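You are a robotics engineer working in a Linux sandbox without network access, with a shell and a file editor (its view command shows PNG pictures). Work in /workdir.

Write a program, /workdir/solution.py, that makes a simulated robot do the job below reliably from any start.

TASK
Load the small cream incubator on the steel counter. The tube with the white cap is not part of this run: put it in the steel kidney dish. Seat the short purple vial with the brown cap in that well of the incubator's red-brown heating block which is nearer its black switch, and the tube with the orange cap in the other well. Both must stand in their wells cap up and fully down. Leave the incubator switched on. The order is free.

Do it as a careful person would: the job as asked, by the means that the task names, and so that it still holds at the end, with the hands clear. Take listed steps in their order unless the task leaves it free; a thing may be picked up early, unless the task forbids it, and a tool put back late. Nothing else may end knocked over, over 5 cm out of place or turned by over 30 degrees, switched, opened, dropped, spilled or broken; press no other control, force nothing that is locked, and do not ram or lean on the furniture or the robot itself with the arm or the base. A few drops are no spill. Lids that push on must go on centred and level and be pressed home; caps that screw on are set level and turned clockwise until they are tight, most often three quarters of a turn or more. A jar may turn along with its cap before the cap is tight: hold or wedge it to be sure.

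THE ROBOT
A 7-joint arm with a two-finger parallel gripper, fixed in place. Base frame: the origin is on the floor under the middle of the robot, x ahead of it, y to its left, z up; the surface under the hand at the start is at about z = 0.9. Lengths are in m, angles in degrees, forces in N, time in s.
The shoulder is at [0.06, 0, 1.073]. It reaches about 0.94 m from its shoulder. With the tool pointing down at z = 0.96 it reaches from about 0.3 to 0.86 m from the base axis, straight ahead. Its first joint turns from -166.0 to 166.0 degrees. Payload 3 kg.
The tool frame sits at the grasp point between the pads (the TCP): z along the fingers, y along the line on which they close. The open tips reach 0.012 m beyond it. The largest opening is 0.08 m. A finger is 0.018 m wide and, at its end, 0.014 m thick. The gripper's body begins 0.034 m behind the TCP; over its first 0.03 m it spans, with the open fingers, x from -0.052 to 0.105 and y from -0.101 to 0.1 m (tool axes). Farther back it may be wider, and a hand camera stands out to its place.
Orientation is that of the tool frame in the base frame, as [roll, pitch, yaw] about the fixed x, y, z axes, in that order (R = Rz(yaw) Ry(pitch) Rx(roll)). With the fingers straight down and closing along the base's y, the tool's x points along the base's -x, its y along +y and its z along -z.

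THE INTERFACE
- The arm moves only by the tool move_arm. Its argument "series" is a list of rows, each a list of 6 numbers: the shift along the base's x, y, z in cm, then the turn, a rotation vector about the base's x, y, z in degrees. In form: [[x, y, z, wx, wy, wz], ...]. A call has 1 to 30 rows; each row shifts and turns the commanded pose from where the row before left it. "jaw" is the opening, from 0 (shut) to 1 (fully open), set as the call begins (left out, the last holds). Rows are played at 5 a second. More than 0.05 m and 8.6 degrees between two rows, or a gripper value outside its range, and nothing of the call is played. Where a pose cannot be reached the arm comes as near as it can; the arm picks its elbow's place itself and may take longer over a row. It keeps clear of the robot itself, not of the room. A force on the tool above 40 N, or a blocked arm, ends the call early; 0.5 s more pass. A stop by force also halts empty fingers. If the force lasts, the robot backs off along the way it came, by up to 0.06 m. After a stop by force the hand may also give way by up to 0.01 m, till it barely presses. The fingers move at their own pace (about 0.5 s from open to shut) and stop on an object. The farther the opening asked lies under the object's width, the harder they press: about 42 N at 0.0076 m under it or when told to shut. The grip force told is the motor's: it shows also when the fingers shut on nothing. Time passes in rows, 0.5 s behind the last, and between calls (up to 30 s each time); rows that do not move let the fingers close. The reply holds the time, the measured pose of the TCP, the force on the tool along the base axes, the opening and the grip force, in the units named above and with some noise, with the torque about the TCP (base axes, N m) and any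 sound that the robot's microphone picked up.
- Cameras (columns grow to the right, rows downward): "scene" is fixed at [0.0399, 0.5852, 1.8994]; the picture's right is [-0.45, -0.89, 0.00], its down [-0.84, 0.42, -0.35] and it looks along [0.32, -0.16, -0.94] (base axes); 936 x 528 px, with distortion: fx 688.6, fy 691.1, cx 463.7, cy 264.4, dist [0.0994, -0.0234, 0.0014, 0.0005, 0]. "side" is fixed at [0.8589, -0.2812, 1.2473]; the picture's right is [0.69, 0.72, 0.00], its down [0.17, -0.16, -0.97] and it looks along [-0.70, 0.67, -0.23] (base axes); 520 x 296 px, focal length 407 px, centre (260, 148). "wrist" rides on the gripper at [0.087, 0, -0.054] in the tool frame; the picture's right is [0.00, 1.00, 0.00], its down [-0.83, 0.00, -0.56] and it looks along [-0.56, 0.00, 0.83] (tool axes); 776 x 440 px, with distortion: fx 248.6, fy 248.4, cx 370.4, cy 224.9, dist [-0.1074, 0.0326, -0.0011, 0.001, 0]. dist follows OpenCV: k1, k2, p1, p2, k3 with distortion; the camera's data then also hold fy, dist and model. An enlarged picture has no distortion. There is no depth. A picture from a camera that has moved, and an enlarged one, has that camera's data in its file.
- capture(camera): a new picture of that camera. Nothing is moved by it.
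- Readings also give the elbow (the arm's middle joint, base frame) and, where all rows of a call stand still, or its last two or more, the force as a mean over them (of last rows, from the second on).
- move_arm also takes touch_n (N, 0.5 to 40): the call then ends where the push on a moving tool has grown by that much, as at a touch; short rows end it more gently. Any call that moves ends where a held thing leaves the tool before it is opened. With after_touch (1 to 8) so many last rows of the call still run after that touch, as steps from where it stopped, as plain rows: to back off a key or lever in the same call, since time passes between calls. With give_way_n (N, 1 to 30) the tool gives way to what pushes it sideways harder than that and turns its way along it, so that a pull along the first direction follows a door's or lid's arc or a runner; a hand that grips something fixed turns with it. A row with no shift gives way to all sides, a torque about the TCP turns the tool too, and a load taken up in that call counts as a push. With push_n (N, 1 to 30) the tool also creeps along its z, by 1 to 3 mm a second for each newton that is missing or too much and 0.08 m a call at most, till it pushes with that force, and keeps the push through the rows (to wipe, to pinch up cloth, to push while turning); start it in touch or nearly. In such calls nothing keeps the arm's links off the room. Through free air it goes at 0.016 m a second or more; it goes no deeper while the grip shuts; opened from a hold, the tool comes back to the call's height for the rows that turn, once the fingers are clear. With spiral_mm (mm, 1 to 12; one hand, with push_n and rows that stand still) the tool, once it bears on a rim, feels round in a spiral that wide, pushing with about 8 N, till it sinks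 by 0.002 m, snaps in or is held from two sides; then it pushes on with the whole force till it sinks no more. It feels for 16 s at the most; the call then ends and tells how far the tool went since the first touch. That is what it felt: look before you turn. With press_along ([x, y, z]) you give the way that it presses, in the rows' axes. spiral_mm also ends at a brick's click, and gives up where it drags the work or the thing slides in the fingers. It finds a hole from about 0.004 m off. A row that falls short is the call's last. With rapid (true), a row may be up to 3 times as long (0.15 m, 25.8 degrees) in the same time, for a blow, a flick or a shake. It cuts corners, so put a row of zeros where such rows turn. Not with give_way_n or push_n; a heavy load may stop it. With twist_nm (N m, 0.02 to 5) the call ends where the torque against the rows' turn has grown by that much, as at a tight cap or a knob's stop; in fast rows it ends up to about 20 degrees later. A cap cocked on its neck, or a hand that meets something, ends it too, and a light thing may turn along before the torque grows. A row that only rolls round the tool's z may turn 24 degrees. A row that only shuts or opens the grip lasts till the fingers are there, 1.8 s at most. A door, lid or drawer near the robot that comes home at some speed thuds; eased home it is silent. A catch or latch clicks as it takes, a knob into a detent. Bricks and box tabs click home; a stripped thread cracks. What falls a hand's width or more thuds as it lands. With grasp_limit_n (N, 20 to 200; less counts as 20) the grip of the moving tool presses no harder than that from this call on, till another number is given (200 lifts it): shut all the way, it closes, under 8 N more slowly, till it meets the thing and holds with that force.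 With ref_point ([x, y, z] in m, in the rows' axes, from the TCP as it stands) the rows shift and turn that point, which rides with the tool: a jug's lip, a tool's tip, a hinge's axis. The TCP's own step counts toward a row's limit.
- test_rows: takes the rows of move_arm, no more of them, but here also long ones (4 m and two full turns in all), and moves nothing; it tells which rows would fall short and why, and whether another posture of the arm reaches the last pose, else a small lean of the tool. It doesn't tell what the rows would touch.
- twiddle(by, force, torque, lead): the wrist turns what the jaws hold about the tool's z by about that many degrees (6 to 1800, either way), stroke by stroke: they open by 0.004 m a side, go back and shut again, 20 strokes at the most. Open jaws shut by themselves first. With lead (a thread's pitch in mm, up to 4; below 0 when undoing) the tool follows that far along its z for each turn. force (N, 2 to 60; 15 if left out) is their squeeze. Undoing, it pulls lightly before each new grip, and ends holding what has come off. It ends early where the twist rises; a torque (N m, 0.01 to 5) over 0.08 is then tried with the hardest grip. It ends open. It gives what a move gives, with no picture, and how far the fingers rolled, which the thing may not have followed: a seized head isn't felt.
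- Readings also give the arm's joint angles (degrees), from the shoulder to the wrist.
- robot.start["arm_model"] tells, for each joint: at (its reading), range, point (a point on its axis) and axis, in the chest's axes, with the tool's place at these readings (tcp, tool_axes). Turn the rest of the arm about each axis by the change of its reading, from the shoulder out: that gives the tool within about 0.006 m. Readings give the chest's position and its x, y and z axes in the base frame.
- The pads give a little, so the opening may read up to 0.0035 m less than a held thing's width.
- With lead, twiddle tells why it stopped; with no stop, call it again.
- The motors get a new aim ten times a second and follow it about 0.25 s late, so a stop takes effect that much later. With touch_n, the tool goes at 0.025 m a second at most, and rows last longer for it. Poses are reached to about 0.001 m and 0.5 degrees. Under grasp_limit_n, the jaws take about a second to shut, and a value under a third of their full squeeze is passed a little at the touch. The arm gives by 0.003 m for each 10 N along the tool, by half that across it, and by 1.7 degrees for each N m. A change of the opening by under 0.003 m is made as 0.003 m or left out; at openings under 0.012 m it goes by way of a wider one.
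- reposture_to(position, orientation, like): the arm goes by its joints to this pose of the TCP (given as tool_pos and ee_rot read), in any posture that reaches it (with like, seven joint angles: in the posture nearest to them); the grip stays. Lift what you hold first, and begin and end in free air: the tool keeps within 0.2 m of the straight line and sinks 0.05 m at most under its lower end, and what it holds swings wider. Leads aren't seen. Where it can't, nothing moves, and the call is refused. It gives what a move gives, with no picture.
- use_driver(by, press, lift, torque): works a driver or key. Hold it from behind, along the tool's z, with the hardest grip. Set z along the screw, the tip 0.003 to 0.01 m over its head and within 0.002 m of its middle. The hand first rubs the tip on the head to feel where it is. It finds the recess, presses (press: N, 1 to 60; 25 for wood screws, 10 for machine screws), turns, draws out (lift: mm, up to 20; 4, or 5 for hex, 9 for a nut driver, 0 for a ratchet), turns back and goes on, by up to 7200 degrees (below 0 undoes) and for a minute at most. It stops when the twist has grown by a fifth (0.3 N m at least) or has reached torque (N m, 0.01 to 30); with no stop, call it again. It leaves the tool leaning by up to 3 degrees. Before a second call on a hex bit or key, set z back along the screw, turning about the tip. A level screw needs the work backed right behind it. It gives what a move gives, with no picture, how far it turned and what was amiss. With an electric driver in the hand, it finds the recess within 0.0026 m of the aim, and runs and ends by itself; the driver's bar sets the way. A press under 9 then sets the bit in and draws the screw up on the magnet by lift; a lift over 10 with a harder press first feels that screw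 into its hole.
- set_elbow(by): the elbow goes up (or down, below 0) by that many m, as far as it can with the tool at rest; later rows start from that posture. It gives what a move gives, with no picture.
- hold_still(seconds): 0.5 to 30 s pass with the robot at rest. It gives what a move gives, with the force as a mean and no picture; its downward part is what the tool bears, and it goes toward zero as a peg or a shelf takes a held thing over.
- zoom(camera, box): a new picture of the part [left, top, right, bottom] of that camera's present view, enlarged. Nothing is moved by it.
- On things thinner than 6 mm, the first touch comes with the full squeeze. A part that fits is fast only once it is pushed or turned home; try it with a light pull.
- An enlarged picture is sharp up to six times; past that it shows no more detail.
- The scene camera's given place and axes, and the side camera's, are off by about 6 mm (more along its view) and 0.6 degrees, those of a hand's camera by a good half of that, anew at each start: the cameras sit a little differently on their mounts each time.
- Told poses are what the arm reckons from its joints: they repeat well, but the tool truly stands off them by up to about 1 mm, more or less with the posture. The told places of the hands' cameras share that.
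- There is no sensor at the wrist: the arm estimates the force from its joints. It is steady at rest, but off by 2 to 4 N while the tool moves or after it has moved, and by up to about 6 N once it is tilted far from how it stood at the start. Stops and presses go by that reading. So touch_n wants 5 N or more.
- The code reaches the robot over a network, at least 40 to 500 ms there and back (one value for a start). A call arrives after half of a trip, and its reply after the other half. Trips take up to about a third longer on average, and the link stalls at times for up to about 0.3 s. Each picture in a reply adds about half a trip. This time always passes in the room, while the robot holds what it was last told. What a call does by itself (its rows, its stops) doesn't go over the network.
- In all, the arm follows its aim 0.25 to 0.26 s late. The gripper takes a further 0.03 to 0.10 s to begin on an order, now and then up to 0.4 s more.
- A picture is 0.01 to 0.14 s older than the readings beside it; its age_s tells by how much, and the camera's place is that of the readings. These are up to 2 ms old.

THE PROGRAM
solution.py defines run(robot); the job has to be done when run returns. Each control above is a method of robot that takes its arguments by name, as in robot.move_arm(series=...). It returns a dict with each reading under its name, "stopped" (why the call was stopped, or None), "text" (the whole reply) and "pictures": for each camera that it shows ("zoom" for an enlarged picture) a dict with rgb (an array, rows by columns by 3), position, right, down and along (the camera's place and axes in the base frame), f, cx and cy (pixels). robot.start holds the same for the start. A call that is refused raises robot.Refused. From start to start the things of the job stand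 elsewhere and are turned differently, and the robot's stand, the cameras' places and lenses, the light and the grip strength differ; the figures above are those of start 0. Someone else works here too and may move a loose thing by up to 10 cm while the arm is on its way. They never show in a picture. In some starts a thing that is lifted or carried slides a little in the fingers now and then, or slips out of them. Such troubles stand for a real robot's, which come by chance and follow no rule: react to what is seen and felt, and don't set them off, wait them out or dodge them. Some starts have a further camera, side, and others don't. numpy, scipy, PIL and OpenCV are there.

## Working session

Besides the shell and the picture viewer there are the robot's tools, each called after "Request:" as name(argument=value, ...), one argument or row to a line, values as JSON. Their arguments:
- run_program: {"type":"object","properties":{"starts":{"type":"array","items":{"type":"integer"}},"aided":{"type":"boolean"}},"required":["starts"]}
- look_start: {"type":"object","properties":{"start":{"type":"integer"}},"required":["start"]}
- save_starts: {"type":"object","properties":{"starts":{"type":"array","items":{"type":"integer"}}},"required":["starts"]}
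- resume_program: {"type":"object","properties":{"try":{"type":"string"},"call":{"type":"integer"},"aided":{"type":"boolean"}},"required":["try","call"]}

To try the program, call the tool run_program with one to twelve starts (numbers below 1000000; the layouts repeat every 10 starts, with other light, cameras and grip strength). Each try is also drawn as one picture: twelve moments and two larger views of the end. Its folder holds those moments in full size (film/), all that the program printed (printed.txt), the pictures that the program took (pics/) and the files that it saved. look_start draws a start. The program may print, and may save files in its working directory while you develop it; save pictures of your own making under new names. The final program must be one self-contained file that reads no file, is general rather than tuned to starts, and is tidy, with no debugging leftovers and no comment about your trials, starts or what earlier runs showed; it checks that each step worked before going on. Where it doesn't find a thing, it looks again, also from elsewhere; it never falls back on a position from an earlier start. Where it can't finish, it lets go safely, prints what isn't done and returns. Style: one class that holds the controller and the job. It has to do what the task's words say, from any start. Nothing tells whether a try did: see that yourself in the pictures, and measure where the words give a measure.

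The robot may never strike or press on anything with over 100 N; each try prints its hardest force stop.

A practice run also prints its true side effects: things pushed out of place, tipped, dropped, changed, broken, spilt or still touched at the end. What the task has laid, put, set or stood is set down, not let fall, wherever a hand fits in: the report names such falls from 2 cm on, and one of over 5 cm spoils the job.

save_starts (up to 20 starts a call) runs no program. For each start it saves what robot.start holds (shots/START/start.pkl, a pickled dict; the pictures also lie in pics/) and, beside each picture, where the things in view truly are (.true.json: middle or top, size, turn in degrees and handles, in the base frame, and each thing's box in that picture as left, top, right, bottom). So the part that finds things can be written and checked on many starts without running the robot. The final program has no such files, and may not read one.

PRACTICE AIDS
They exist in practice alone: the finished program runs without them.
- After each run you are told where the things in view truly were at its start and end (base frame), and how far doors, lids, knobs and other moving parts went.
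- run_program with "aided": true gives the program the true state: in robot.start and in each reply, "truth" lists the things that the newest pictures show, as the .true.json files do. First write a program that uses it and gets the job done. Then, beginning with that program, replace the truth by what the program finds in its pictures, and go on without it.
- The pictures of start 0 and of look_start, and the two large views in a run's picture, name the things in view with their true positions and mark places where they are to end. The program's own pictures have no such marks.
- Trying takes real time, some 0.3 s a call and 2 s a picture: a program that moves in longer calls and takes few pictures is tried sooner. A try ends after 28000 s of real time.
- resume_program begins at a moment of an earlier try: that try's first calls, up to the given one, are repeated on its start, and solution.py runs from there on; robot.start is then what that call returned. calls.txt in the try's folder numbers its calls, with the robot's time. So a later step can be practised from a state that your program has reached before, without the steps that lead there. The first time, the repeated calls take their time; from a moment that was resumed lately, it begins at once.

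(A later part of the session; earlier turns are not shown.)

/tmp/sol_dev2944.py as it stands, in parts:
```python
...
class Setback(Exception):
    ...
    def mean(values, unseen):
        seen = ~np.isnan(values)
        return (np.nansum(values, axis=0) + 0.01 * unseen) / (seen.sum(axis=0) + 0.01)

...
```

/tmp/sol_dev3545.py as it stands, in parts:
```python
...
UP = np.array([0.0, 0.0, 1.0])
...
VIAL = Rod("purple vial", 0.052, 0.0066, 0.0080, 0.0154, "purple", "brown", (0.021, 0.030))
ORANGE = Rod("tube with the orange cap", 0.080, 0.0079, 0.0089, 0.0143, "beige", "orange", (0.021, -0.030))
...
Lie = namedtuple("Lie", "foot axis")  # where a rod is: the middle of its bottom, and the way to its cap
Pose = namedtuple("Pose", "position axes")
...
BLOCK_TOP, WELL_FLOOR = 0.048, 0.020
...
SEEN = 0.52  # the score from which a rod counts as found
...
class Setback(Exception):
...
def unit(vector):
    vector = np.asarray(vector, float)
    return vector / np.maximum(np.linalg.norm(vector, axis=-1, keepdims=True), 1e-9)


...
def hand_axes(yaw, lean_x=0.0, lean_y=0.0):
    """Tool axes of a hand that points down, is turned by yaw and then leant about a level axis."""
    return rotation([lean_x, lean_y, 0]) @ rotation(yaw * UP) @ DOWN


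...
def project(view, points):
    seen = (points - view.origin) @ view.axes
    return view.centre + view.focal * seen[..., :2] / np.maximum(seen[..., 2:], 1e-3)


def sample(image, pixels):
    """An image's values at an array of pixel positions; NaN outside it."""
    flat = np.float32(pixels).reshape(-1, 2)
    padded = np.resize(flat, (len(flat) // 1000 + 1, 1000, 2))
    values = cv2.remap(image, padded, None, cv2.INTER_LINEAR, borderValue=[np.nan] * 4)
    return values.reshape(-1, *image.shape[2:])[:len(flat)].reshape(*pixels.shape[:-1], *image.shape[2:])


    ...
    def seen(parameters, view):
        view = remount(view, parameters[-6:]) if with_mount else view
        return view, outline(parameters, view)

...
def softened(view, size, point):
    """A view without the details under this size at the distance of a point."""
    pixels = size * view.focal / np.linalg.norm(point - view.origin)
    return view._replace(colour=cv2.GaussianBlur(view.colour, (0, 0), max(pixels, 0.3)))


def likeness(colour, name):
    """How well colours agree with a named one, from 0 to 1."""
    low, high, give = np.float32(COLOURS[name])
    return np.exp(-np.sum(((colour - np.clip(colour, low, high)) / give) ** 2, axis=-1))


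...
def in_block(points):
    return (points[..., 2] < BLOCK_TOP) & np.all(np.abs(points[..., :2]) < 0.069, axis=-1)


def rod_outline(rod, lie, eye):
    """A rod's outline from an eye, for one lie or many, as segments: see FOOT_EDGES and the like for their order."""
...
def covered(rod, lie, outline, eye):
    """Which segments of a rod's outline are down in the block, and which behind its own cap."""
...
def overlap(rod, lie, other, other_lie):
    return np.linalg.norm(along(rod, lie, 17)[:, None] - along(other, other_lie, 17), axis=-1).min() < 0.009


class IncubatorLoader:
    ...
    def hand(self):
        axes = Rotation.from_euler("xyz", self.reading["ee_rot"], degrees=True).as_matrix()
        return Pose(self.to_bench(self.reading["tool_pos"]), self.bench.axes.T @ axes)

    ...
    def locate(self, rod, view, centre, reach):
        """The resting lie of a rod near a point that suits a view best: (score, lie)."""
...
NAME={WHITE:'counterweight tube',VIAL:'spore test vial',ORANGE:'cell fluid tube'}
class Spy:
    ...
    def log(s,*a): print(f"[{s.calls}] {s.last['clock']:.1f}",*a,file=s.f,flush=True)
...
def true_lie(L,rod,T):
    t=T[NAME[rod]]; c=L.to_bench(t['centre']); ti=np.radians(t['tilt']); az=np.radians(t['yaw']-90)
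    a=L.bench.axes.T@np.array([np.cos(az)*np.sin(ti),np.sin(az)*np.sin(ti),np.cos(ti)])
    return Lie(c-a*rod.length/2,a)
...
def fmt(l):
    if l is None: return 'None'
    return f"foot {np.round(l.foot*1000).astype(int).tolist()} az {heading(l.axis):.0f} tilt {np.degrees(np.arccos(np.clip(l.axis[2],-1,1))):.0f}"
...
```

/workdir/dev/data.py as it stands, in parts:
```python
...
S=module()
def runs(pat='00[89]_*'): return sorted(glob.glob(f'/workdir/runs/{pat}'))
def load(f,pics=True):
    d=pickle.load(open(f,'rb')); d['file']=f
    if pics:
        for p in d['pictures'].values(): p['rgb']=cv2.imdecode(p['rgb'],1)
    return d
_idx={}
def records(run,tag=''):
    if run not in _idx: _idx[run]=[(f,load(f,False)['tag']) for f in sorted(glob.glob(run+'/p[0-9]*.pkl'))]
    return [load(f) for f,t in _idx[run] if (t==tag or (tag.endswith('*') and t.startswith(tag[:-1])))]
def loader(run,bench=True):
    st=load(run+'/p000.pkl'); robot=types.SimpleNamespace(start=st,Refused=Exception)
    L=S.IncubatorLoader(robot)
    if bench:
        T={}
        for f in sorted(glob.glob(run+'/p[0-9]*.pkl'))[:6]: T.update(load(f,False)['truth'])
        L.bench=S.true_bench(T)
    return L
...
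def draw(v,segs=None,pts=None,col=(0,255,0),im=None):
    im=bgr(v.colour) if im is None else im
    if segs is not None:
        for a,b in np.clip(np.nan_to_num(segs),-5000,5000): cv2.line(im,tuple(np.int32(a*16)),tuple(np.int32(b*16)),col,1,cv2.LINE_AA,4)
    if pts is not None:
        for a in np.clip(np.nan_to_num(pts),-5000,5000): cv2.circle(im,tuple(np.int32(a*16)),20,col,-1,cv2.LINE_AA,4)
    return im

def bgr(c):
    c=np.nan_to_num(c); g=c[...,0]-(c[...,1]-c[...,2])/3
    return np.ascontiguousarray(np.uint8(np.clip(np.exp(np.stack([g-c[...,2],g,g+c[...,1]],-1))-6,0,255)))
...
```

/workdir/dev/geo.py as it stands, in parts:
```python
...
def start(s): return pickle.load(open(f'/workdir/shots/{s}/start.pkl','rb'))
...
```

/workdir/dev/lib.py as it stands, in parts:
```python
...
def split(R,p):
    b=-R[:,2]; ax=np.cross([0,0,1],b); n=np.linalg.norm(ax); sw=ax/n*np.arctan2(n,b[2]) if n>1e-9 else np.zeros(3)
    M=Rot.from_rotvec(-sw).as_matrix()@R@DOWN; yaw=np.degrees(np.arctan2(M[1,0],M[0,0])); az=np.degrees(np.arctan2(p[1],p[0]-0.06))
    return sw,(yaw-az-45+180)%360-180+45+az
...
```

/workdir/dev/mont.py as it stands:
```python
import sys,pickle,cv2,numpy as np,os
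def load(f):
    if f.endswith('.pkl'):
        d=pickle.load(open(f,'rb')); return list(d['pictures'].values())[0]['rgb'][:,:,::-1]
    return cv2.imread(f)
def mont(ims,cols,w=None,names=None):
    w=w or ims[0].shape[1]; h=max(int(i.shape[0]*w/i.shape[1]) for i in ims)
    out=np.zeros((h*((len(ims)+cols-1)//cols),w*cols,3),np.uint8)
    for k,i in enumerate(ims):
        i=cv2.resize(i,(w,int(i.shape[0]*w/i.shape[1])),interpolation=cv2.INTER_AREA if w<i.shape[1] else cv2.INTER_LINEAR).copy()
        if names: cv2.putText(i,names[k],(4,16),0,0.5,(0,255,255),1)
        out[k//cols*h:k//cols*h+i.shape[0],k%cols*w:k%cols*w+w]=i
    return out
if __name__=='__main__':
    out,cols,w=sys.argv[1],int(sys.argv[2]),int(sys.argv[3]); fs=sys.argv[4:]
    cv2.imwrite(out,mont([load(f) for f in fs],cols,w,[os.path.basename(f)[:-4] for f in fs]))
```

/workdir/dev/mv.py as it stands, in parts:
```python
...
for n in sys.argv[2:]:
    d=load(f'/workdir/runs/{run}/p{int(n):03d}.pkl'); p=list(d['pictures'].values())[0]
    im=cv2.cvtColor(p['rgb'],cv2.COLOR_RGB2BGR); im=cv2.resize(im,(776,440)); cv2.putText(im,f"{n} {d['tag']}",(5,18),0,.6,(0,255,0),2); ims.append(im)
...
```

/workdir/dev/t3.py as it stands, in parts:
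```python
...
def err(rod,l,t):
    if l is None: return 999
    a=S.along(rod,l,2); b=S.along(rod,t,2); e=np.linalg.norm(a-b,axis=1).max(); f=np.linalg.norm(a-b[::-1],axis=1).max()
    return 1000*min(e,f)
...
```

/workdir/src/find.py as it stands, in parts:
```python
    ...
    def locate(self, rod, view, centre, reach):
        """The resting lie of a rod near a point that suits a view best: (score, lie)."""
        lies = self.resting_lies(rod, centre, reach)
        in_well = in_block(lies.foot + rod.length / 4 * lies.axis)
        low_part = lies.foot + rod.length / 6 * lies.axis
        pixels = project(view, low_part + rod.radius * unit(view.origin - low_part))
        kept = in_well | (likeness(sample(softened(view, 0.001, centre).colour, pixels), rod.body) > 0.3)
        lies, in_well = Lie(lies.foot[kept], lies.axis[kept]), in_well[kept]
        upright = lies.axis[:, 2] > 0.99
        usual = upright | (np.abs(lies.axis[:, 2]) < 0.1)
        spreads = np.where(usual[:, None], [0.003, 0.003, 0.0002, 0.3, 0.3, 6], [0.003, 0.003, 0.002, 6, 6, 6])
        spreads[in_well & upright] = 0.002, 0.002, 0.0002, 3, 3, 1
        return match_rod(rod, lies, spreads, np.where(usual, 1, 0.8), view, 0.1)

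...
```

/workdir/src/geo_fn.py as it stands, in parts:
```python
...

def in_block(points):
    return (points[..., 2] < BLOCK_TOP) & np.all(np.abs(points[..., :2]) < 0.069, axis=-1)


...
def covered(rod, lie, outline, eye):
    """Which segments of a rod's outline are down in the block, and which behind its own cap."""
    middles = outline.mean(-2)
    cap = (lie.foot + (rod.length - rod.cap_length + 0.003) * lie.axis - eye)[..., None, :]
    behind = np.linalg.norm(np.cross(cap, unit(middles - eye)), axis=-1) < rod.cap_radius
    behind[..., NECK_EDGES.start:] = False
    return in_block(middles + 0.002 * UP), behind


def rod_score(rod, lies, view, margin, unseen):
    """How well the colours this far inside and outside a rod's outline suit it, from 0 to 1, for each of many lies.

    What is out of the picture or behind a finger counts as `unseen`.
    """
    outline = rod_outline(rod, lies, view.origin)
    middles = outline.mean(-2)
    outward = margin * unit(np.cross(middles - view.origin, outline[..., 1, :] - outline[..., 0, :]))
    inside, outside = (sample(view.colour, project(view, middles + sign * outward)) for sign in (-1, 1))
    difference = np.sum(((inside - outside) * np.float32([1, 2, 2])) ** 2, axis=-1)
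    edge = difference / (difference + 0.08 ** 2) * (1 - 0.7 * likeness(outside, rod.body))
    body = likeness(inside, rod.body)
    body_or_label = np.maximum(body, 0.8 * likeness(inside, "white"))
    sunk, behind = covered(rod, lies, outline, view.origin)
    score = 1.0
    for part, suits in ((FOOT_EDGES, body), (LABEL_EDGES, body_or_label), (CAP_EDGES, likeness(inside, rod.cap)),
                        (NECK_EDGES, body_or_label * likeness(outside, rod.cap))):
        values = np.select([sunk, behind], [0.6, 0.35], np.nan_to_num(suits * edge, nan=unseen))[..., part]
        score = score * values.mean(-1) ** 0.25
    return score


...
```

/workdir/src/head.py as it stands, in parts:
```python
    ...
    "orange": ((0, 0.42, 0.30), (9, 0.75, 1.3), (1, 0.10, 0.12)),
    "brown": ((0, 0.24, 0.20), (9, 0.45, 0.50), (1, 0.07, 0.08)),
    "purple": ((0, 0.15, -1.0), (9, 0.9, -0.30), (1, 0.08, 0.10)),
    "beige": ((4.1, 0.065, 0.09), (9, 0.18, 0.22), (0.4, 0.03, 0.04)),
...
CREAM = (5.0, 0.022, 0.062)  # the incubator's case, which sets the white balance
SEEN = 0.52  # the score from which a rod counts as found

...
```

```bash
cd /workdir; grep "pic p" runs/010_start23/log.txt | sed -n 7,10p;  grep "pic p" runs/010_start24/log.txt | sed -n 7,9p; cat >> dev/data.py <<'EOF'

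def restored(run,d):
    L=loader(run,False); st=d['state']; L.bench=S.Pose(*st['bench']); L.mount_error=st['mount']; L.tints=dict(st['tints']); L.dish=st['dish']
    R={r.name:r for r in S.RODS}; L.lies={R[k]:S.Lie(*v) for k,v in st['lies'].items()}; L.held=R.get(st['held']); L.grip=st['grip'] and S.Lie(*st['grip']); L.reading=d
    return L
def parts(rod,lie,view,margin=0.001,unseen=.1):
    view=S.softened(view,0.0004,lie.foot)
    outline = S.rod_outline(rod, lie, view.origin); middles = outline.mean(-2)
    outward = margin * S.unit(np.cross(middles - view.origin, outline[..., 1, :] - outline[..., 0, :]))
    inside, outside = (S.sample(view.colour, S.project(view, middles + sign * outward)) for sign in (-1, 1))
    sunk,behind=S.covered(rod,lie,outline,view.origin)
    for i in range(40): print(i,inside[i],outside[i],'B' if behind[i] else '', 'body %.2f cap %.2f white %.2f'%(S.likeness(inside[i],rod.body),S.likeness(inside[i],rod.cap),S.likeness(inside[i],'white')))
    return outline
EOF
cat > dev/t5.py <<'EOF'
import sys; sys.path.insert(0,'/workdir/dev')
from data import *
run='/workdir/runs/'+sys.argv[1]; d=load(f'{run}/p{int(sys.argv[2]):03d}.pkl'); L=restored(run,d); v=view(L,d)
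rod=S.VIAL; t=S.true_lie(L,rod,d['truth']); s,l=L.locate(rod,v,t.foot,0.02); print(s,S.fmt(l), 'slant',np.degrees(np.arccos(S.unit(v.origin-t.foot)[2])), 'px/mm',v.focal/np.linalg.norm(v.origin-t.foot)/1000)
o=parts(rod,l,v); c=S.project(v,t.foot+.03*S.UP).astype(int); im=bgr(v.colour); 
k=6; a=cv2.resize(cv2.getRectSubPix(im,(120,120),(float(c[0]),float(c[1]))),None,fx=k,fy=k,interpolation=cv2.INTER_CUBIC); b=draw(v,(S.project(v,o)-c+59.5+.5)*k-.5,im=a.copy())
cv2.imwrite('/workdir/v/a.png',np.hstack([a,b]))
EOF
python dev/t5.py 010_start23 9
```

```text
[19] 28.1    pic p007 zoom find_dish
[22] 32.6    pic p008 zoom find spore test vial
[25] 37.8    pic p009 zoom find spore test vial
[28] 42.7    pic p010 zoom find spore test vial
[19] 23.4    pic p007 zoom find spore test vial
[22] 28.7    pic p008 zoom find spore test vial
[25] 33.3    pic p009 zoom find spore test vial
0.19201089441776276 foot [-293, -93, 0] az -16 tilt 0 slant 14.231990885481991 px/mm 1.3773889102930115
0 [ 4.38  0.1  -0.19] [ 4.73  0.02 -0.04]  body 0.17 cap 0.00 white 0.00
1 [ 4.36  0.11 -0.19] [ 4.92  0.01 -0.03]  body 0.23 cap 0.00 white 0.00
2 [ 4.45  0.12 -0.22] [ 4.97  0.01 -0.03]  body 0.48 cap 0.00 white 0.00
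3 [ 4.51  0.11 -0.21] [ 5.02  0.01 -0.02]  body 0.35 cap 0.00 white 0.00
4 [ 4.71  0.08 -0.17] [ 5.01  0.   -0.02]  body 0.09 cap 0.00 white 0.00
5 [ 4.68  0.09 -0.16] [ 5.01  0.   -0.01]  body 0.08 cap 0.00 white 0.00
6 [ 4.65  0.09 -0.16] [ 5. -0. -0.]  body 0.07 cap 0.00 white 0.00
7 [ 4.68  0.09 -0.13] [ 4.99 -0.01 -0.  ]  body 0.03 cap 0.00 white 0.02
8 [ 4.61  0.11 -0.05] [ 4.99 -0.    0.  ]  body 0.00 cap 0.00 white 0.43
9 [ 4.46  0.08 -0.14] [ 4.38  0.01 -0.05]  body 0.03 cap 0.00 white 0.01
10 [ 4.44  0.08 -0.13] [ 4.37 -0.   -0.06]  body 0.03 cap 0.00 white 0.01
11 [ 4.45  0.08 -0.13] [ 4.31  0.01 -0.08]  body 0.02 cap 0.00 white 0.02
12 [ 4.45  0.09 -0.11] [ 4.29  0.   -0.08]  body 0.02 cap 0.00 white 0.06
13 [ 4.36  0.11 -0.06] [ 4.34 -0.01 -0.06]  body 0.00 cap 0.00 white 0.33
14 [4.4  0.17 0.11] [4.98 0.   0.01]  body 0.00 cap 0.09 white 0.02
15 [4.38 0.19 0.09] [4.97 0.01 0.01] B body 0.00 cap 0.11 white 0.00
16 [4.39 0.2  0.11] [4.89 0.04 0.02] B body 0.00 cap 0.21 white 0.00
17 [4.3  0.26 0.23] [4.75 0.07 0.02] B body 0.00 cap 1.00 white 0.00
18 [4.17 0.35 0.4 ] [4.68 0.08 0.05] B body 0.00 cap 1.00 white 0.00
19 [4.2  0.36 0.4 ] [4.66 0.12 0.08] B body 0.00 cap 1.00 white 0.00
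20 [4.27 0.12 0.07] [ 4.37  0.03 -0.  ]  body 0.00 cap 0.00 white 0.33
21 [4.25 0.12 0.1 ] [4.39 0.06 0.03] B body 0.00 cap 0.01 white 0.18
22 [4.26 0.17 0.13] [4.4  0.08 0.03] B body 0.00 cap 0.16 white 0.01
23 [4.19 0.24 0.2 ] [4.41 0.08 0.04] B body 0.00 cap 1.00 white 0.00
24 [4.05 0.32 0.31] [4.39 0.1  0.07] B body 0.00 cap 1.00 white 0.00
25 [4.06 0.35 0.36] [4.31 0.15 0.12] B body 0.00 cap 1.00 white 0.00
26 [ 4.75  0.07 -0.11] [4.36 0.19 0.1 ]  body 0.01 cap 0.00 white 0.09
27 [ 4.52  0.13 -0.19] [4.29 0.19 0.1 ]  body 0.27 cap 0.00 white 0.00
28 [ 4.43  0.1  -0.17] [4.22 0.16 0.08]  body 0.14 cap 0.00 white 0.00
29 [ 4.48  0.09 -0.12] [4.28 0.13 0.08]  body 0.02 cap 0.00 white 0.03
30 [4.2  0.35 0.36] [ 5.   -0.   -0.01]  body 0.00 cap 1.00 white 0.00
31 [4.26 0.34 0.35] [ 5.    0.   -0.01]  body 0.00 cap 1.00 white 0.00
32 [4.33 0.33 0.32] [ 5.    0.01 -0.  ]  body 0.00 cap 1.00 white 0.00
33 [4.05 0.35 0.31] [ 4.66 -0.   -0.02]  body 0.00 cap 1.00 white 0.00
34 [4.07 0.33 0.37] [ 4.66 -0.   -0.  ]  body 0.00 cap 1.00 white 0.00
35 [4.18 0.31 0.33] [4.71 0.   0.01]  body 0.00 cap 1.00 white 0.00
36 [4.29 0.34 0.32] [4.98 0.01 0.01]  body 0.00 cap 1.00 white 0.00
37 [4.29 0.32 0.36] [ 4.93  0.01 -0.01]  body 0.00 cap 1.00 white 0.00
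38 [4.31 0.34 0.31] [4.84 0.04 0.01]  body 0.00 cap 1.00 white 0.00
39 [4.26 0.34 0.35] [4.87 0.01 0.01]  body 0.00 cap 1.00 white 0.00
```

View /workdir/v/a.png

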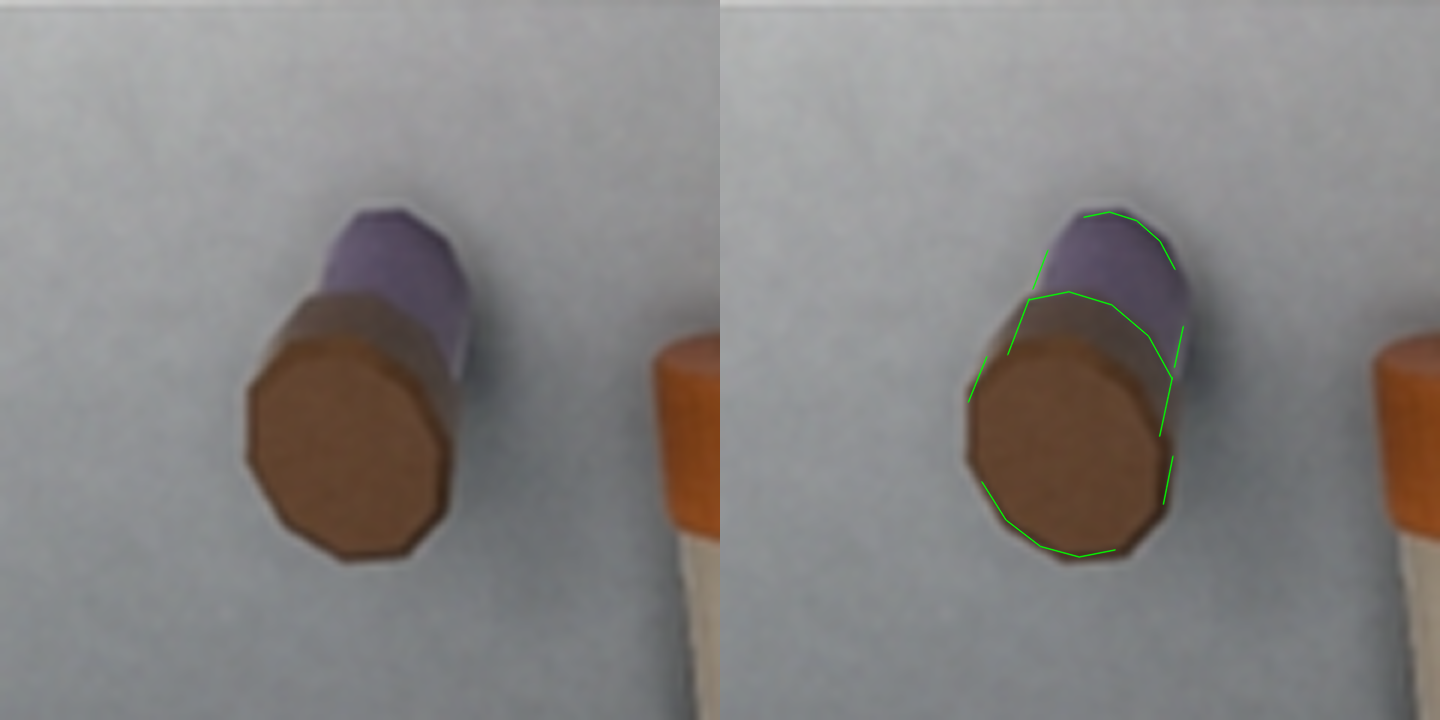

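```bash
cd /workdir; sed -n 78,88p runs/010_start23/calls.txt | cut -c1-150; cat > solution.py <<'EOF'
import numpy as np
def show(r,t): print(t,r['clock'],r['tool_pos'],r['ee_rot'],r['elbow'],r['joint angles'],r['stopped'],r['contact_force'])
def run(robot):
    r=robot.hold_still(seconds=0.5); show(r,'start')
    r=robot.set_elbow(by=0.3); show(r,'up'); print(r['text'][:600])
    r=robot.set_elbow(by=0.3); show(r,'up')
    r=robot.move_arm(series=[[1.2,1.5,0.06,0,0,0]]*10); show(r,'go')
    r=robot.set_elbow(by=0.3); show(r,'up')
    r=robot.move_arm(series=[[1.2,1.5,0.06,0,0,0]]*10); show(r,'go')
    r=robot.set_elbow(by=0.3); show(r,'up')
    print(robot.start.keys())
EOF
```

```text
78 135.6 s move_arm
79 136.9 s move_arm
80 137.1 s test_rows
81 140.3 s move_arm
82 140.5 s zoom
83 142.1 s test_rows
84 147.8 s move_arm
85 147.9 s zoom
86 149.5 s move_arm
87 149.8 s test_rows
88 151.3 s move_arm
```

Request:
resume_program(
  try="010_start23",
  call=81,
)

```text
start 23: the program ran to its end; ended at 152 s after 7 calls; force stops 0; side effects: none; picture: runs/011_start23/film.png
truly, at the start (base frame, m): counterweight tube middle [0.726, 0.275, 0.956], turned -180.0 degrees; kidney dish middle [0.44, -0.141, 0.921], turned 88.0 degrees; spore test vial middle [0.416, 0.177, 0.926], turned 39.0 degrees; incubator left well top [0.731, 0.3, 0.92], turned -90.0 degrees; cell fluid tube middle [0.46, 0.21, 0.908], turned -90.0 degrees; incubator right well top [0.731, 0.24, 0.92], turned -90.0 degrees; incubator switch middle [0.676, 0.32, 0.953], turned to -12.0 degrees (shut -12.0, open 12.0); autoclave program dial middle [0.489, 0.485, 1.155], turned to 0.0 degrees (shut 0.0, open 140.0); autoclave lock lever middle [0.467, 0.578, 1.115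], turned to 0.0 degrees (shut 0.0, open 90.0); autoclave start key middle [0.496, 0.473, 1.065], slid to -0.0 (shut 0.0, open 0.003); autoclave stop key middle [0.496, 0.473, 1.03], slid to -0.0 (shut 0.0, open 0.003); autoclave switch middle [0.495, 0.473, 0.971], turned to 12.0 degrees (shut -12.0, open 12.0); autoclave door middle [0.494, 0.723, 1.09], turned to 0.0 degrees (shut 0.0, open 105.0)
truly, at the end (base frame, m): counterweight tube middle [0.457, -0.142, 0.912], turned 178.0 degrees; kidney dish middle [0.441, -0.141, 0.921], turned 88.0 degrees; spore test vial middle [0.416, 0.177, 0.926], turned 39.0 degrees; incubator left well top [0.731, 0.3, 0.92], turned -90.0 degrees; cell fluid tube middle [0.46, 0.21, 0.908], turned -90.0 degrees; incubator right well top [0.731, 0.24, 0.92], turned -90.0 degrees; incubator switch middle [0.676, 0.32, 0.953], turned to -12.0 degrees (shut -12.0, open 12.0); spore incubator middle [0.71, 0.27, 0.924], turned -90.0 degrees; sealing time slider middle [0.838, 0.12, 1.008], slid to 0.012 (shut 0.0, open 0.024); autoclave start key middle [0.496, 0.473, 1.065], slid to -0.0 (shut 0.0, open 0.003); autoclave stop key middle [0.496, 0.473, 1.03], slid to -0.0 (shut 0.0, open 0.003); autoclave switch middle [0.495, 0.473, 0.971], turned to 12.0 degrees (shut -12.0, open 12.0); heat sealer middle [0.773, -0.04, 0.95], turned -90.0 degrees; autoclave program dial middle [0.489, 0.485, 1.155], turned to 0.0 degrees (shut 0.0, open 140.0); sealer arm middle [0.85, -0.069, 1.048], turned to -24.0 degrees (shut -24.0, open 0.0); spore incubator cord middle [0.94, 0.286, 0.928]
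truly, parts that move: incubator switch turns from -12 (shut) to 12 (open) degrees: -12 at the start, -12 to -12 on the way, -12 at the end; autoclave program dial turns from 0 (shut) to 140 (open) degrees: 0 at the start, 0 to 0 on the way, 0 at the end; autoclave lock lever turns from 0 (shut) to 90 (open) degrees: 0 at the start, 0 to 0 on the way, 0 at the end; autoclave start key slides from 0 (shut) to 3 (open) mm: -0 at the start, -0 to -0 on the way, -0 at the end; autoclave stop key slides from 0 (shut) to 3 (open) mm: -0 at the start, -0 to -0 on the way, -0 at the end; autoclave switch turns from -12 (shut) to 12 (open) degrees: 12 at the start, 12 to 12 on the way, 12 at the end; autoclave door turns from 0 (shut) to 105 (open) degrees: 0 at the start, 0 to 0 on the way, 0 at the end; sealing time slider slides from 0 (shut) to 24 (open) mm: 12 at the start, 12 to 12 on the way, 12 at the end
start 141.5 [0.3862, -0.1028, 1.0478] [-151.6, -9.7, -92.4] [-0.0431, 0.259, 1.244] [-55.8, -67.9, 46.9, 171.5, 63.9, 48.9, -148.9] None [-0.5, -0.3, -2.3]
up 142.5 [0.3861, -0.1027, 1.0477] [-151.6, -9.8, -92.4] [-0.056, 0.2391, 1.263] [-51.8, -64.5, 43.6, 172.1, 59.7, 44.5, -146.2] None [-0.5, 0.1, -1.1]
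clock: 142.5
tool_pos: [0.3861, -0.1027, 1.0477]
ee_rot: [-151.6, -9.8, -92.4]
contact_force: [-0.5, 0.1, -1.1]
ft_torque: [-0.06, -0.04, -0.02]
finger_gap: 0.0197
finger_force: 0.1
joint angles: [-51.8, -64.5, 43.6, 172.1, 59.7, 44.5, -146.2]
elbow: [-0.056, 0.2391, 1.263]
out of reach, approached as far as the arm can: row 1
chest position: [-0.0, 0.0001, 1.0733]
chest axes: [[1.0, 0.0, 0.0], [0.0, 1.0, 0.0], [0.0, 0.0, 1.0]]
up 143.5 [0.3862, -0.1027, 1.0478] [-151.6, -9.8, -92.4] [-0.056, 0.2391, 1.263] [-51.8, -64.6, 43.7, 172.1, 59.7, 44.6, -146.2] None [-0.3, 0.2, -1.2]
go 146.2 [0.5061, 0.0477, 1.054] [-151.7, -9.8, -92.4] [-0.019, 0.2499, 1.267] [-55.7, -58.1, 67.1, 152.4, 62.1, 42.3, -122.7] None [0.0, 0.8, -1.2]
up 148.7 [0.5059, 0.0473, 1.0542] [-151.6, -9.8, -92.4] [-0.006, 0.018, 1.392] [-2.8, -26.2, 10.2, 156.9, -22.2, 23.7, -64.2] None [-0.2, 0.3, 0.0]
go 151.3 [0.626, 0.1976, 1.06] [-151.7, -9.9, -92.4] [0.144, 0.03, 1.387] [-3.6, 1.5, 25.6, 125.4, -36.0, 35.7, -41.8] None [-0.4, -0.5, -1.6]
up 152.3 [0.626, 0.1975, 1.0598] [-151.7, -9.8, -92.4] [0.144, 0.03, 1.387] [-3.6, 1.4, 25.6, 125.5, -36.0, 35.5, -41.8] None [-0.8, -0.8, -1.5]
dict_keys(['stopped', 'text', 'clock', 'tool_pos', 'ee_rot', 'contact_force', 'ft_torque', 'finger_gap', 'finger_force', 'joint angles', 'elbow', "joints allow a turn about the tool's z of", 'chest position', 'chest axes', 'pictures', 'arm_model'])
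```

```bash
cd /workdir; cat > dev/t6.py <<'EOF'
import sys,re; sys.path.insert(0,'/workdir/dev')
from data import *
rows=[]
for run in runs('010_*'):
    d=load(run+'/p010.pkl'); L=restored(run,d)
    print(run,L.shoulder)
    for line in open(run+'/log.txt'):
        m=re.search(r'move_arm.*\} \[(.*?)\] \[(.*?)\] gap \S+ q \[(.*?)\]',line)
        if not m or int(line[1:line.index(']')])<14: continue
        p=np.array(m[1].split(),float)/1000; a=np.array(m[2].split(),float); q=np.array(m[3].split(','),float)
        ax=S.hand_axes(*a); home=L.shoulder-p; back=-ax[:,2]; wrist=0.207*back+0.088*S.unit(home-(home@back)*back)
        rows.append((np.linalg.norm(wrist-home),q[3],q[1],q[2]))
r=np.array(rows)
for lo in np.arange(.1,.7,.025):
    k=(r[:,0]>lo)&(r[:,0]<lo+.025)
    if k.any(): print('%.3f'%lo,k.sum(),r[k,1].min(),r[k,1].max(),'q2',r[k,2].min(),r[k,2].max())
EOF
python dev/t6.py
```

```text
/workdir/runs/010_start20 [-0.62 -0.32  0.17]
/workdir/runs/010_start22 [-0.55 -0.37  0.17]
/workdir/runs/010_start23 [-0.65 -0.27  0.18]
/workdir/runs/010_start24 [-0.55 -0.37  0.17]
0.175 1 172.0 172.0 q2 -68.0 -68.0
0.200 1 172.0 172.0 q2 -42.0 -42.0
0.225 21 154.0 171.0 q2 -91.0 21.0
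0.250 22 156.0 166.0 q2 -68.0 21.0
0.275 25 144.0 163.0 q2 -68.0 55.0
0.300 36 145.0 158.0 q2 -81.0 68.0
0.325 20 145.0 153.0 q2 -84.0 53.0
0.350 79 142.0 149.0 q2 -70.0 53.0
0.375 179 135.0 144.0 q2 -81.0 45.0
0.400 146 135.0 140.0 q2 -40.0 7.0
0.425 73 130.0 135.0 q2 1.0 47.0
0.450 34 118.0 129.0 q2 -25.0 48.0
0.475 12 112.0 123.0 q2 -29.0 19.0
0.500 15 109.0 118.0 q2 -63.0 -3.0
0.525 9 106.0 112.0 q2 -63.0 8.0
0.550 9 100.0 106.0 q2 -29.0 13.0
0.575 34 92.0 101.0 q2 -70.0 36.0
0.600 45 84.0 94.0 q2 -61.0 35.0
0.625 19 79.0 85.0 q2 -55.0 52.0
0.650 12 68.0 76.0 q2 -43.0 49.0
0.675 2 65.0 65.0 q2 47.0 47.0
```

```bash
cd /workdir; cp -r src src_010; python - <<'EOF'
import re
def sub(f,a,b,n=1):
    s=open(f).read(); assert s.count(a)>=1,(f,a); assert n==0 or s.count(a)==n,(f,a,s.count(a)); open(f,'w').write(s.replace(a,b))
H,G,A,E,F,J=[f'src/{n}.py' for n in 'head geo_fn arm eye find job'.split()]
sub(H,'''    "brown": ((0, 0.24, 0.20), (9, 0.45, 0.50), (1, 0.07, 0.08)),
    "purple": ((0, 0.15, -1.0), (9, 0.9, -0.30), (1, 0.08, 0.10)),''','''    "brown": ((0, 0.18, 0.12), (9, 0.45, 0.50), (1, 0.06, 0.08)),
    "purple": ((0, 0.10, -1.0), (9, 0.9, -0.18), (1, 0.045, 0.07)),''')
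sub(H,'''SEEN = 0.52  # the score from which a rod counts as found''','''HINT, SEEN, SURE = 0.15, 0.52, 0.7  # a rod's scores: worth a closer look, found from near by, found from afar''')
sub(G,'''def in_block(points):
    return (points[..., 2] < BLOCK_TOP) & np.all(np.abs(points[..., :2]) < 0.069, axis=-1)
''','''def in_well(points):
    by_a_well = [np.linalg.norm(points[..., :2] - rod.well, axis=-1) < 0.013 for rod in (VIAL, ORANGE)]
    return (points[..., 2] < BLOCK_TOP) & np.any(by_a_well, axis=0)
''')
sub(G,'''    """Which segments of a rod's outline are down in the block, and which behind its own cap."""
    middles = outline.mean(-2)
''','''    """Which segments of a rod's outline are down in a well, which behind the incubator, which behind its own cap."""
    middles = outline.mean(-2)
    depth = BLOCK_TOP - 0.002 - middles[..., 2:]
    crossing = middles + (eye - middles) * depth / np.maximum(eye[2] - middles[..., 2:], 0.01)
    hidden = (depth[..., 0] > 0) & np.all(np.abs(crossing[..., :2]) < 0.069, axis=-1)
''')
sub(G,'''    return in_block(middles + 0.002 * UP), behind''','''    return in_well(middles + 0.002 * UP), hidden, behind''')
sub(G,'''    sunk, behind = covered(rod, lies, outline, view.origin)
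''','''    cover = covered(rod, lies, outline, view.origin)
''')
sub(G,'''np.select([sunk, behind], [0.6, 0.35], np''','''np.select(cover, [0.6, unseen, 0.35], np''')
sub(F,'''        in_well = in_block(lies.foot + rod.length / 4 * lies.axis)
''','''        sunk = in_well(lies.foot + rod.length / 4 * lies.axis)
''')
sub(F,'''kept = in_well | (''','''kept = sunk | (''')
sub(F,'''lies, in_well = Lie(lies.foot[kept], lies.axis[kept]), in_well[kept]''','''lies, sunk = Lie(lies.foot[kept], lies.axis[kept]), sunk[kept]''')
sub(F,'''spreads[in_well & upright]''','''spreads[sunk & upright]''')
EOF
cat dev/t3.py
```

```text
from data import *
import time,warnings; warnings.simplefilter('ignore')
def err(rod,l,t):
    if l is None: return 999
    a=S.along(rod,l,2); b=S.along(rod,t,2); e=np.linalg.norm(a-b,axis=1).max(); f=np.linalg.norm(a-b[::-1],axis=1).max()
    return 1000*min(e,f)
def job(r):
    L=calibrated(r); rows=[]
    for rod in S.RODS:
        for tag in ('findz ','spot '):
            ds=records(r,tag+S.NAME[rod])
            for d in (ds if len(ds)<4 else ds[:2]+ds[-2:]):
                v=view(L,d); T=d['truth']; L.dish=S.true_dish(L,T); t=S.true_lie(L,rod,T); t0=time.time(); c=S.along(rod,t).mean(0)+[.011,-.007,0]
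                s,l=L.locate(rod,v,c,.05); dt=time.time()-t0
                fs=[]
                for o in S.RODS:
                    if o is not rod:
                        so,lo=L.locate(o,v,c,.05)
                        fs.append(so if err(o,lo,S.true_lie(L,o,T))>8 else 0)
                kind='well' if .015<t.foot[2]<.025 else 'stand' if t.axis[2]>.9 else 'lie'
                rows.append((f'{rod.cap} {tag}{kind}',r[-2:]+'/'+d['file'][-7:-4],s,err(rod,l,t),max(fs),dt))
    return rows
if __name__=='__main__':
    import multiprocessing as mp; cv2.setNumThreads(1)
    with mp.get_context('fork').Pool(2) as P: rows=sum(P.map(job,runs()),[])
    for k in sorted({r[0] for r in rows}):
        a=np.array([r[2:] for r in rows if r[0]==k]); print(f'{k:20s} n{len(a):2d} score med {np.median(a[:,0]):.2f} min {a[:,0].min():.2f} err med {np.median(a[:,1]):.1f} false max {a[:,2].max():.2f} {a[:,3].mean():.1f}s', [f'{r[1]} s{r[2]:.2f} e{r[3]:.0f} f{r[4]:.2f}' for r in rows if r[0]==k and (r[2]<.55 or r[3]>(6 if 'well' in k else 2.6) or r[4]>.5)])
```

```bash
cd /workdir; export OMP_NUM_THREADS=1 OPENBLAS_NUM_THREADS=1; cat > dev/t7.py <<'EOF'
from data import *
import time,warnings; warnings.simplefilter('ignore')
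from t3 import err
def job(a):
    run,f=a; d=load(f); L=restored(run,d); v=view(L,d); T=d['truth']
    ax=L.hand.axes; o=L.hand.position+ax@S.WRIST_CAMERA; s=ax@S.unit([-.35,0,1]); c=o+s*(0.02-o[2])/s[2]
    found=sorted([(*L.locate(r,v,c,.15),r) for r in S.RODS if r is not L.held],key=lambda e:-e[0]); seen=[]; rows=[]
    for sc,l,r in found:
        if l is None: continue
        riv=any(S.overlap(r,l,o_,ol) for o_,ol in seen)
        if riv: continue
        seen.append((r,l)); t=S.true_lie(L,r,T) if S.NAME[r] in T else None
        kind='well' if .015<l.foot[2]<.025 and l.axis[2]>.9 else 'stand' if l.axis[2]>.9 else 'lie'
        rows.append((r.cap,kind,t is not None and err(r,l,t)<9,round(float(sc),2),run[-2:]+'/'+f[-7:-4],S.fmt(l),np.linalg.norm(o-c)))
    return rows
if __name__=='__main__':
    import multiprocessing as mp; cv2.setNumThreads(1)
    jobs=[]
    for r in runs(sys.argv[1]):
        records(r,'none'); fs=[f for f,t in __import__('data')._idx[r] if t.startswith('find ')]; jobs+=[(r,f) for f in fs[:30]+fs[30:][-6:]]
    with mp.get_context('fork').Pool(2) as P: rows=sum(P.map(job,jobs),[])
    for k in sorted({r[:3] for r in rows}):
        a=sorted([r for r in rows if r[:3]==k],key=lambda r:r[3])
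        print(k,len(a),[r[3] for r in a][::max(1,len(a)//15)] if k[2] else [r[3:6] for r in a[-3:]])
EOF
cd dev; time python t7.py '010_*'; time python t3.py
```

```text
('brown', 'lie', np.False_) 27 [(0.22, '24/032', 'foot [144, -235, 69] az 127 tilt 90'), (0.23, '24/029', 'foot [137, -231, 69] az 124 tilt 90'), (0.26, '24/018', 'foot [149, -245, 69] az 127 tilt 90')]
('brown', 'stand', np.True_) 29 [0.5, 0.54, 0.57, 0.6, 0.6, 0.6, 0.6, 0.61, 0.62, 0.62, 0.64, 0.71, 0.74, 0.74, 0.74, 0.75, 0.76, 0.76, 0.76, 0.76, 0.77, 0.78, 0.81, 0.82, 0.82, 0.86, 0.88, 0.9, 0.93]
('brown', 'well', np.False_) 4 [(0.19, '23/044', 'foot [20, -31, 20] az -100 tilt 4'), (0.28, '22/056', 'foot [18, 26, 20] az -167 tilt 6'), (0.34, '22/031', 'foot [14, -27, 20] az -78 tilt 3')]
('brown', 'well', np.True_) 12 [0.64, 0.65, 0.67, 0.67, 0.67, 0.68, 0.68, 0.69, 0.69, 0.71, 0.71, 0.71]
('orange', 'lie', np.False_) 38 [(0.45, '24/037', 'foot [14, 23, 56] az -89 tilt 90'), (0.51, '24/031', 'foot [13, 22, 57] az -90 tilt 90'), (0.53, '23/042', 'foot [13, 24, 56] az -89 tilt 90')]
('orange', 'lie', np.True_) 23 [0.84, 0.86, 0.86, 0.88, 0.88, 0.88, 0.88, 0.89, 0.9, 0.9, 0.91, 0.91, 0.92, 0.92, 0.92, 0.92, 0.92, 0.92, 0.93, 0.93, 0.93, 0.93, 0.94]
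('orange', 'stand', np.False_) 1 [(0.0, '24/030', 'foot [-151, -341, 42] az -42 tilt 0')]
('orange', 'well', np.False_) 1 [(0.52, '23/036', 'foot [19, -30, 20] az -107 tilt 5')]
('orange', 'well', np.True_) 15 [0.58, 0.63, 0.76, 0.8, 0.8, 0.81, 0.81, 0.81, 0.82, 0.82, 0.82, 0.83, 0.83, 0.83, 0.83]
('white', 'lie', np.False_) 38 [(0.62, '24/036', 'foot [-238, -281, 51] az -49 tilt 90'), (0.62, '24/039', 'foot [-240, -243, 50] az 96 tilt 90'), (0.68, '23/038', 'foot [-252, -395, 12] az -92 tilt 90')]
('white', 'lie', np.True_) 36 [0.67, 0.71, 0.73, 0.74, 0.82, 0.83, 0.85, 0.87, 0.88, 0.89, 0.91, 0.92, 0.92, 0.92, 0.93, 0.93, 0.93, 0.95]
('white', 'stand', np.False_) 2 [(0.34, '24/167', 'foot [87, 88, 0] az 166 tilt 0'), (0.35, '22/054', 'foot [31, -17, 48] az 169 tilt 0')]
brown findz lie      n 3 score med 0.88 min 0.81 err med 0.9 false max 0.38 0.3s []
brown findz stand    n13 score med 0.64 min 0.51 err med 1.1 false max 0.43 0.3s ['23/035 s0.54 e1 f0.43', '26/025 s0.51 e1 f0.23']
brown findz well     n 9 score med 0.55 min 0.46 err med 2.7 false max 0.44 0.3s ['22/030 s0.49 e4 f0.37', '23/040 s0.46 e3 f0.29', '27/030 s0.50 e2 f0.36', '28/041 s0.52 e3 f0.32']
brown spot lie       n 3 score med 0.92 min 0.00 err med 1.4 false max 0.22 0.2s ['26/030 s0.00 e999 f0.18']
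brown spot stand     n14 score med 0.84 min 0.69 err med 1.1 false max 0.33 0.3s []
orange findz lie     n19 score med 0.92 min 0.75 err med 0.9 false max 0.63 0.3s ['t9/036 s0.92 e0 f0.52', '20/032 s0.96 e1 f0.62', '22/038 s0.89 e2 f0.55', '22/061 s0.75 e1 f0.51', '23/042 s0.94 e1 f0.54', '24/037 s0.94 e2 f0.54', '25/033 s0.94 e1 f0.57', '26/071 s0.86 e1 f0.50', '27/032 s0.95 e1 f0.52', '28/043 s0.94 e1 f0.63', '28/049 s0.87 e1 f0.53', '28/063 s0.92 e2 f0.55']
orange findz well    n 8 score med 0.79 min 0.73 err med 4.2 false max 0.45 0.4s []
orange spot lie      n20 score med 0.94 min 0.24 err med 1.3 false max 0.58 0.3s ['20/033 s0.96 e2 f0.53', '22/033 s0.24 e3 f0.23', '22/052 s0.92 e1 f0.53', '24/038 s0.96 e2 f0.50', '25/034 s0.96 e1 f0.53', '28/044 s0.96 e2 f0.55', '28/050 s0.89 e1 f0.53', '28/055 s0.92 e2 f0.58', '28/064 s0.95 e2 f0.55']
white findz lie      n22 score med 0.83 min 0.78 err med 1.1 false max 0.69 0.4s ['t9/014 s0.94 e1 f0.69', '20/014 s0.83 e1 f0.67', '21/014 s0.83 e1 f0.67', '22/014 s0.82 e1 f0.64', '23/014 s0.79 e1 f0.67', '24/014 s0.78 e2 f0.65', '25/014 s0.82 e1 f0.65', '26/014 s0.81 e0 f0.66', '27/014 s0.84 e1 f0.64', '28/014 s0.83 e1 f0.66']
white spot lie       n13 score med 0.85 min 0.73 err med 1.1 false max 0.49 0.4s ['23/015 s0.77 e3 f0.49']
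real	1m59.041s
user	3m34.768s
sys	0m2.748s

real	1m5.162s
user	1m46.878s
sys	0m1.143s
```

```bash
cd /workdir; export OMP_NUM_THREADS=1 OPENBLAS_NUM_THREADS=1; cat > dev/m8.py <<'EOF'
from data import *
import warnings; warnings.simplefilter('ignore')
ims=[]
for a in sys.argv[1:]:
    r,n=a.split('/'); run=runs('*'+r)[-1] if '_' in r else f'/workdir/runs/010_start{r}'; d=load(f'{run}/p{int(n):03d}.pkl'); L=restored(run,d); v=view(L,d)
    ax=L.hand.axes; o=L.hand.position+ax@S.WRIST_CAMERA; s=ax@S.unit([-.35,0,1]); c=o+s*(0.02-o[2])/s[2]
    im=bgr(v.colour)
    for i,(rod,col) in enumerate(zip(S.RODS,[(0,255,0),(255,0,255),(0,128,255)])):
        sc,l=L.locate(rod,v,c,.15); print(a,rod.cap,round(float(sc),2),S.fmt(l),'| true',S.fmt(S.true_lie(L,rod,d['truth'])) if S.NAME[rod] in d['truth'] else '')
        if sc>.3: draw(v,S.project(v,S.rod_outline(rod,l,v.origin)),col=col,im=im)
    im=cv2.resize(im,(776,440)); cv2.putText(im,a,(5,18),0,.6,(0,255,0),2); ims.append(im)
if len(ims)%2 and len(ims)>1: ims.append(np.zeros_like(ims[0]))
cv2.imwrite('/workdir/v/a.png',np.vstack([np.hstack(ims[i:i+2]) for i in range(0,len(ims),2)]))
EOF
cd dev; python m8.py 24/36 23/38 23/36 23/42
```

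```text
24/36 white 0.62 foot [-238, -281, 51] az -49 tilt 90 | true foot [-208, -279, 11] az 101 tilt 90
24/36 brown 0.0 None | true foot [-281, -6, -1] az 0 tilt 0
24/36 orange 0.0 foot [-240, -296, 50] az -36 tilt 90 | true foot [-210, -61, 7] az -180 tilt 90
23/38 white 0.68 foot [-252, -395, 12] az -92 tilt 90 | true foot [-254, -452, 14] az 88 tilt 90
23/38 brown 0.0 None | true foot [-295, -93, 2] az 0 tilt 0
23/38 orange 0.0 foot [-238, -440, 17] az 132 tilt 65 | true foot [-211, -60, 10] az -180 tilt 90
23/36 white 0.31 foot [14, 0, 56] az 113 tilt 90 | true foot [-254, -452, 14] az 88 tilt 90
23/36 brown 0.27 foot [21, -30, 20] az 104 tilt 2 | true foot [-295, -93, 2] az 0 tilt 0
23/36 orange 0.52 foot [19, -30, 20] az -107 tilt 5 | true foot [-211, -60, 10] az -180 tilt 90
23/42 white 0.33 foot [17, -29, 56] az -138 tilt 90 | true foot [-254, -452, 14] az 88 tilt 90
23/42 brown 0.23 foot [23, -29, 20] az -155 tilt 1 | true foot [-295, -93, 2] az 0 tilt 0
23/42 orange 0.53 foot [13, 24, 56] az -89 tilt 90 | true foot [-211, -60, 10] az -180 tilt 90
```

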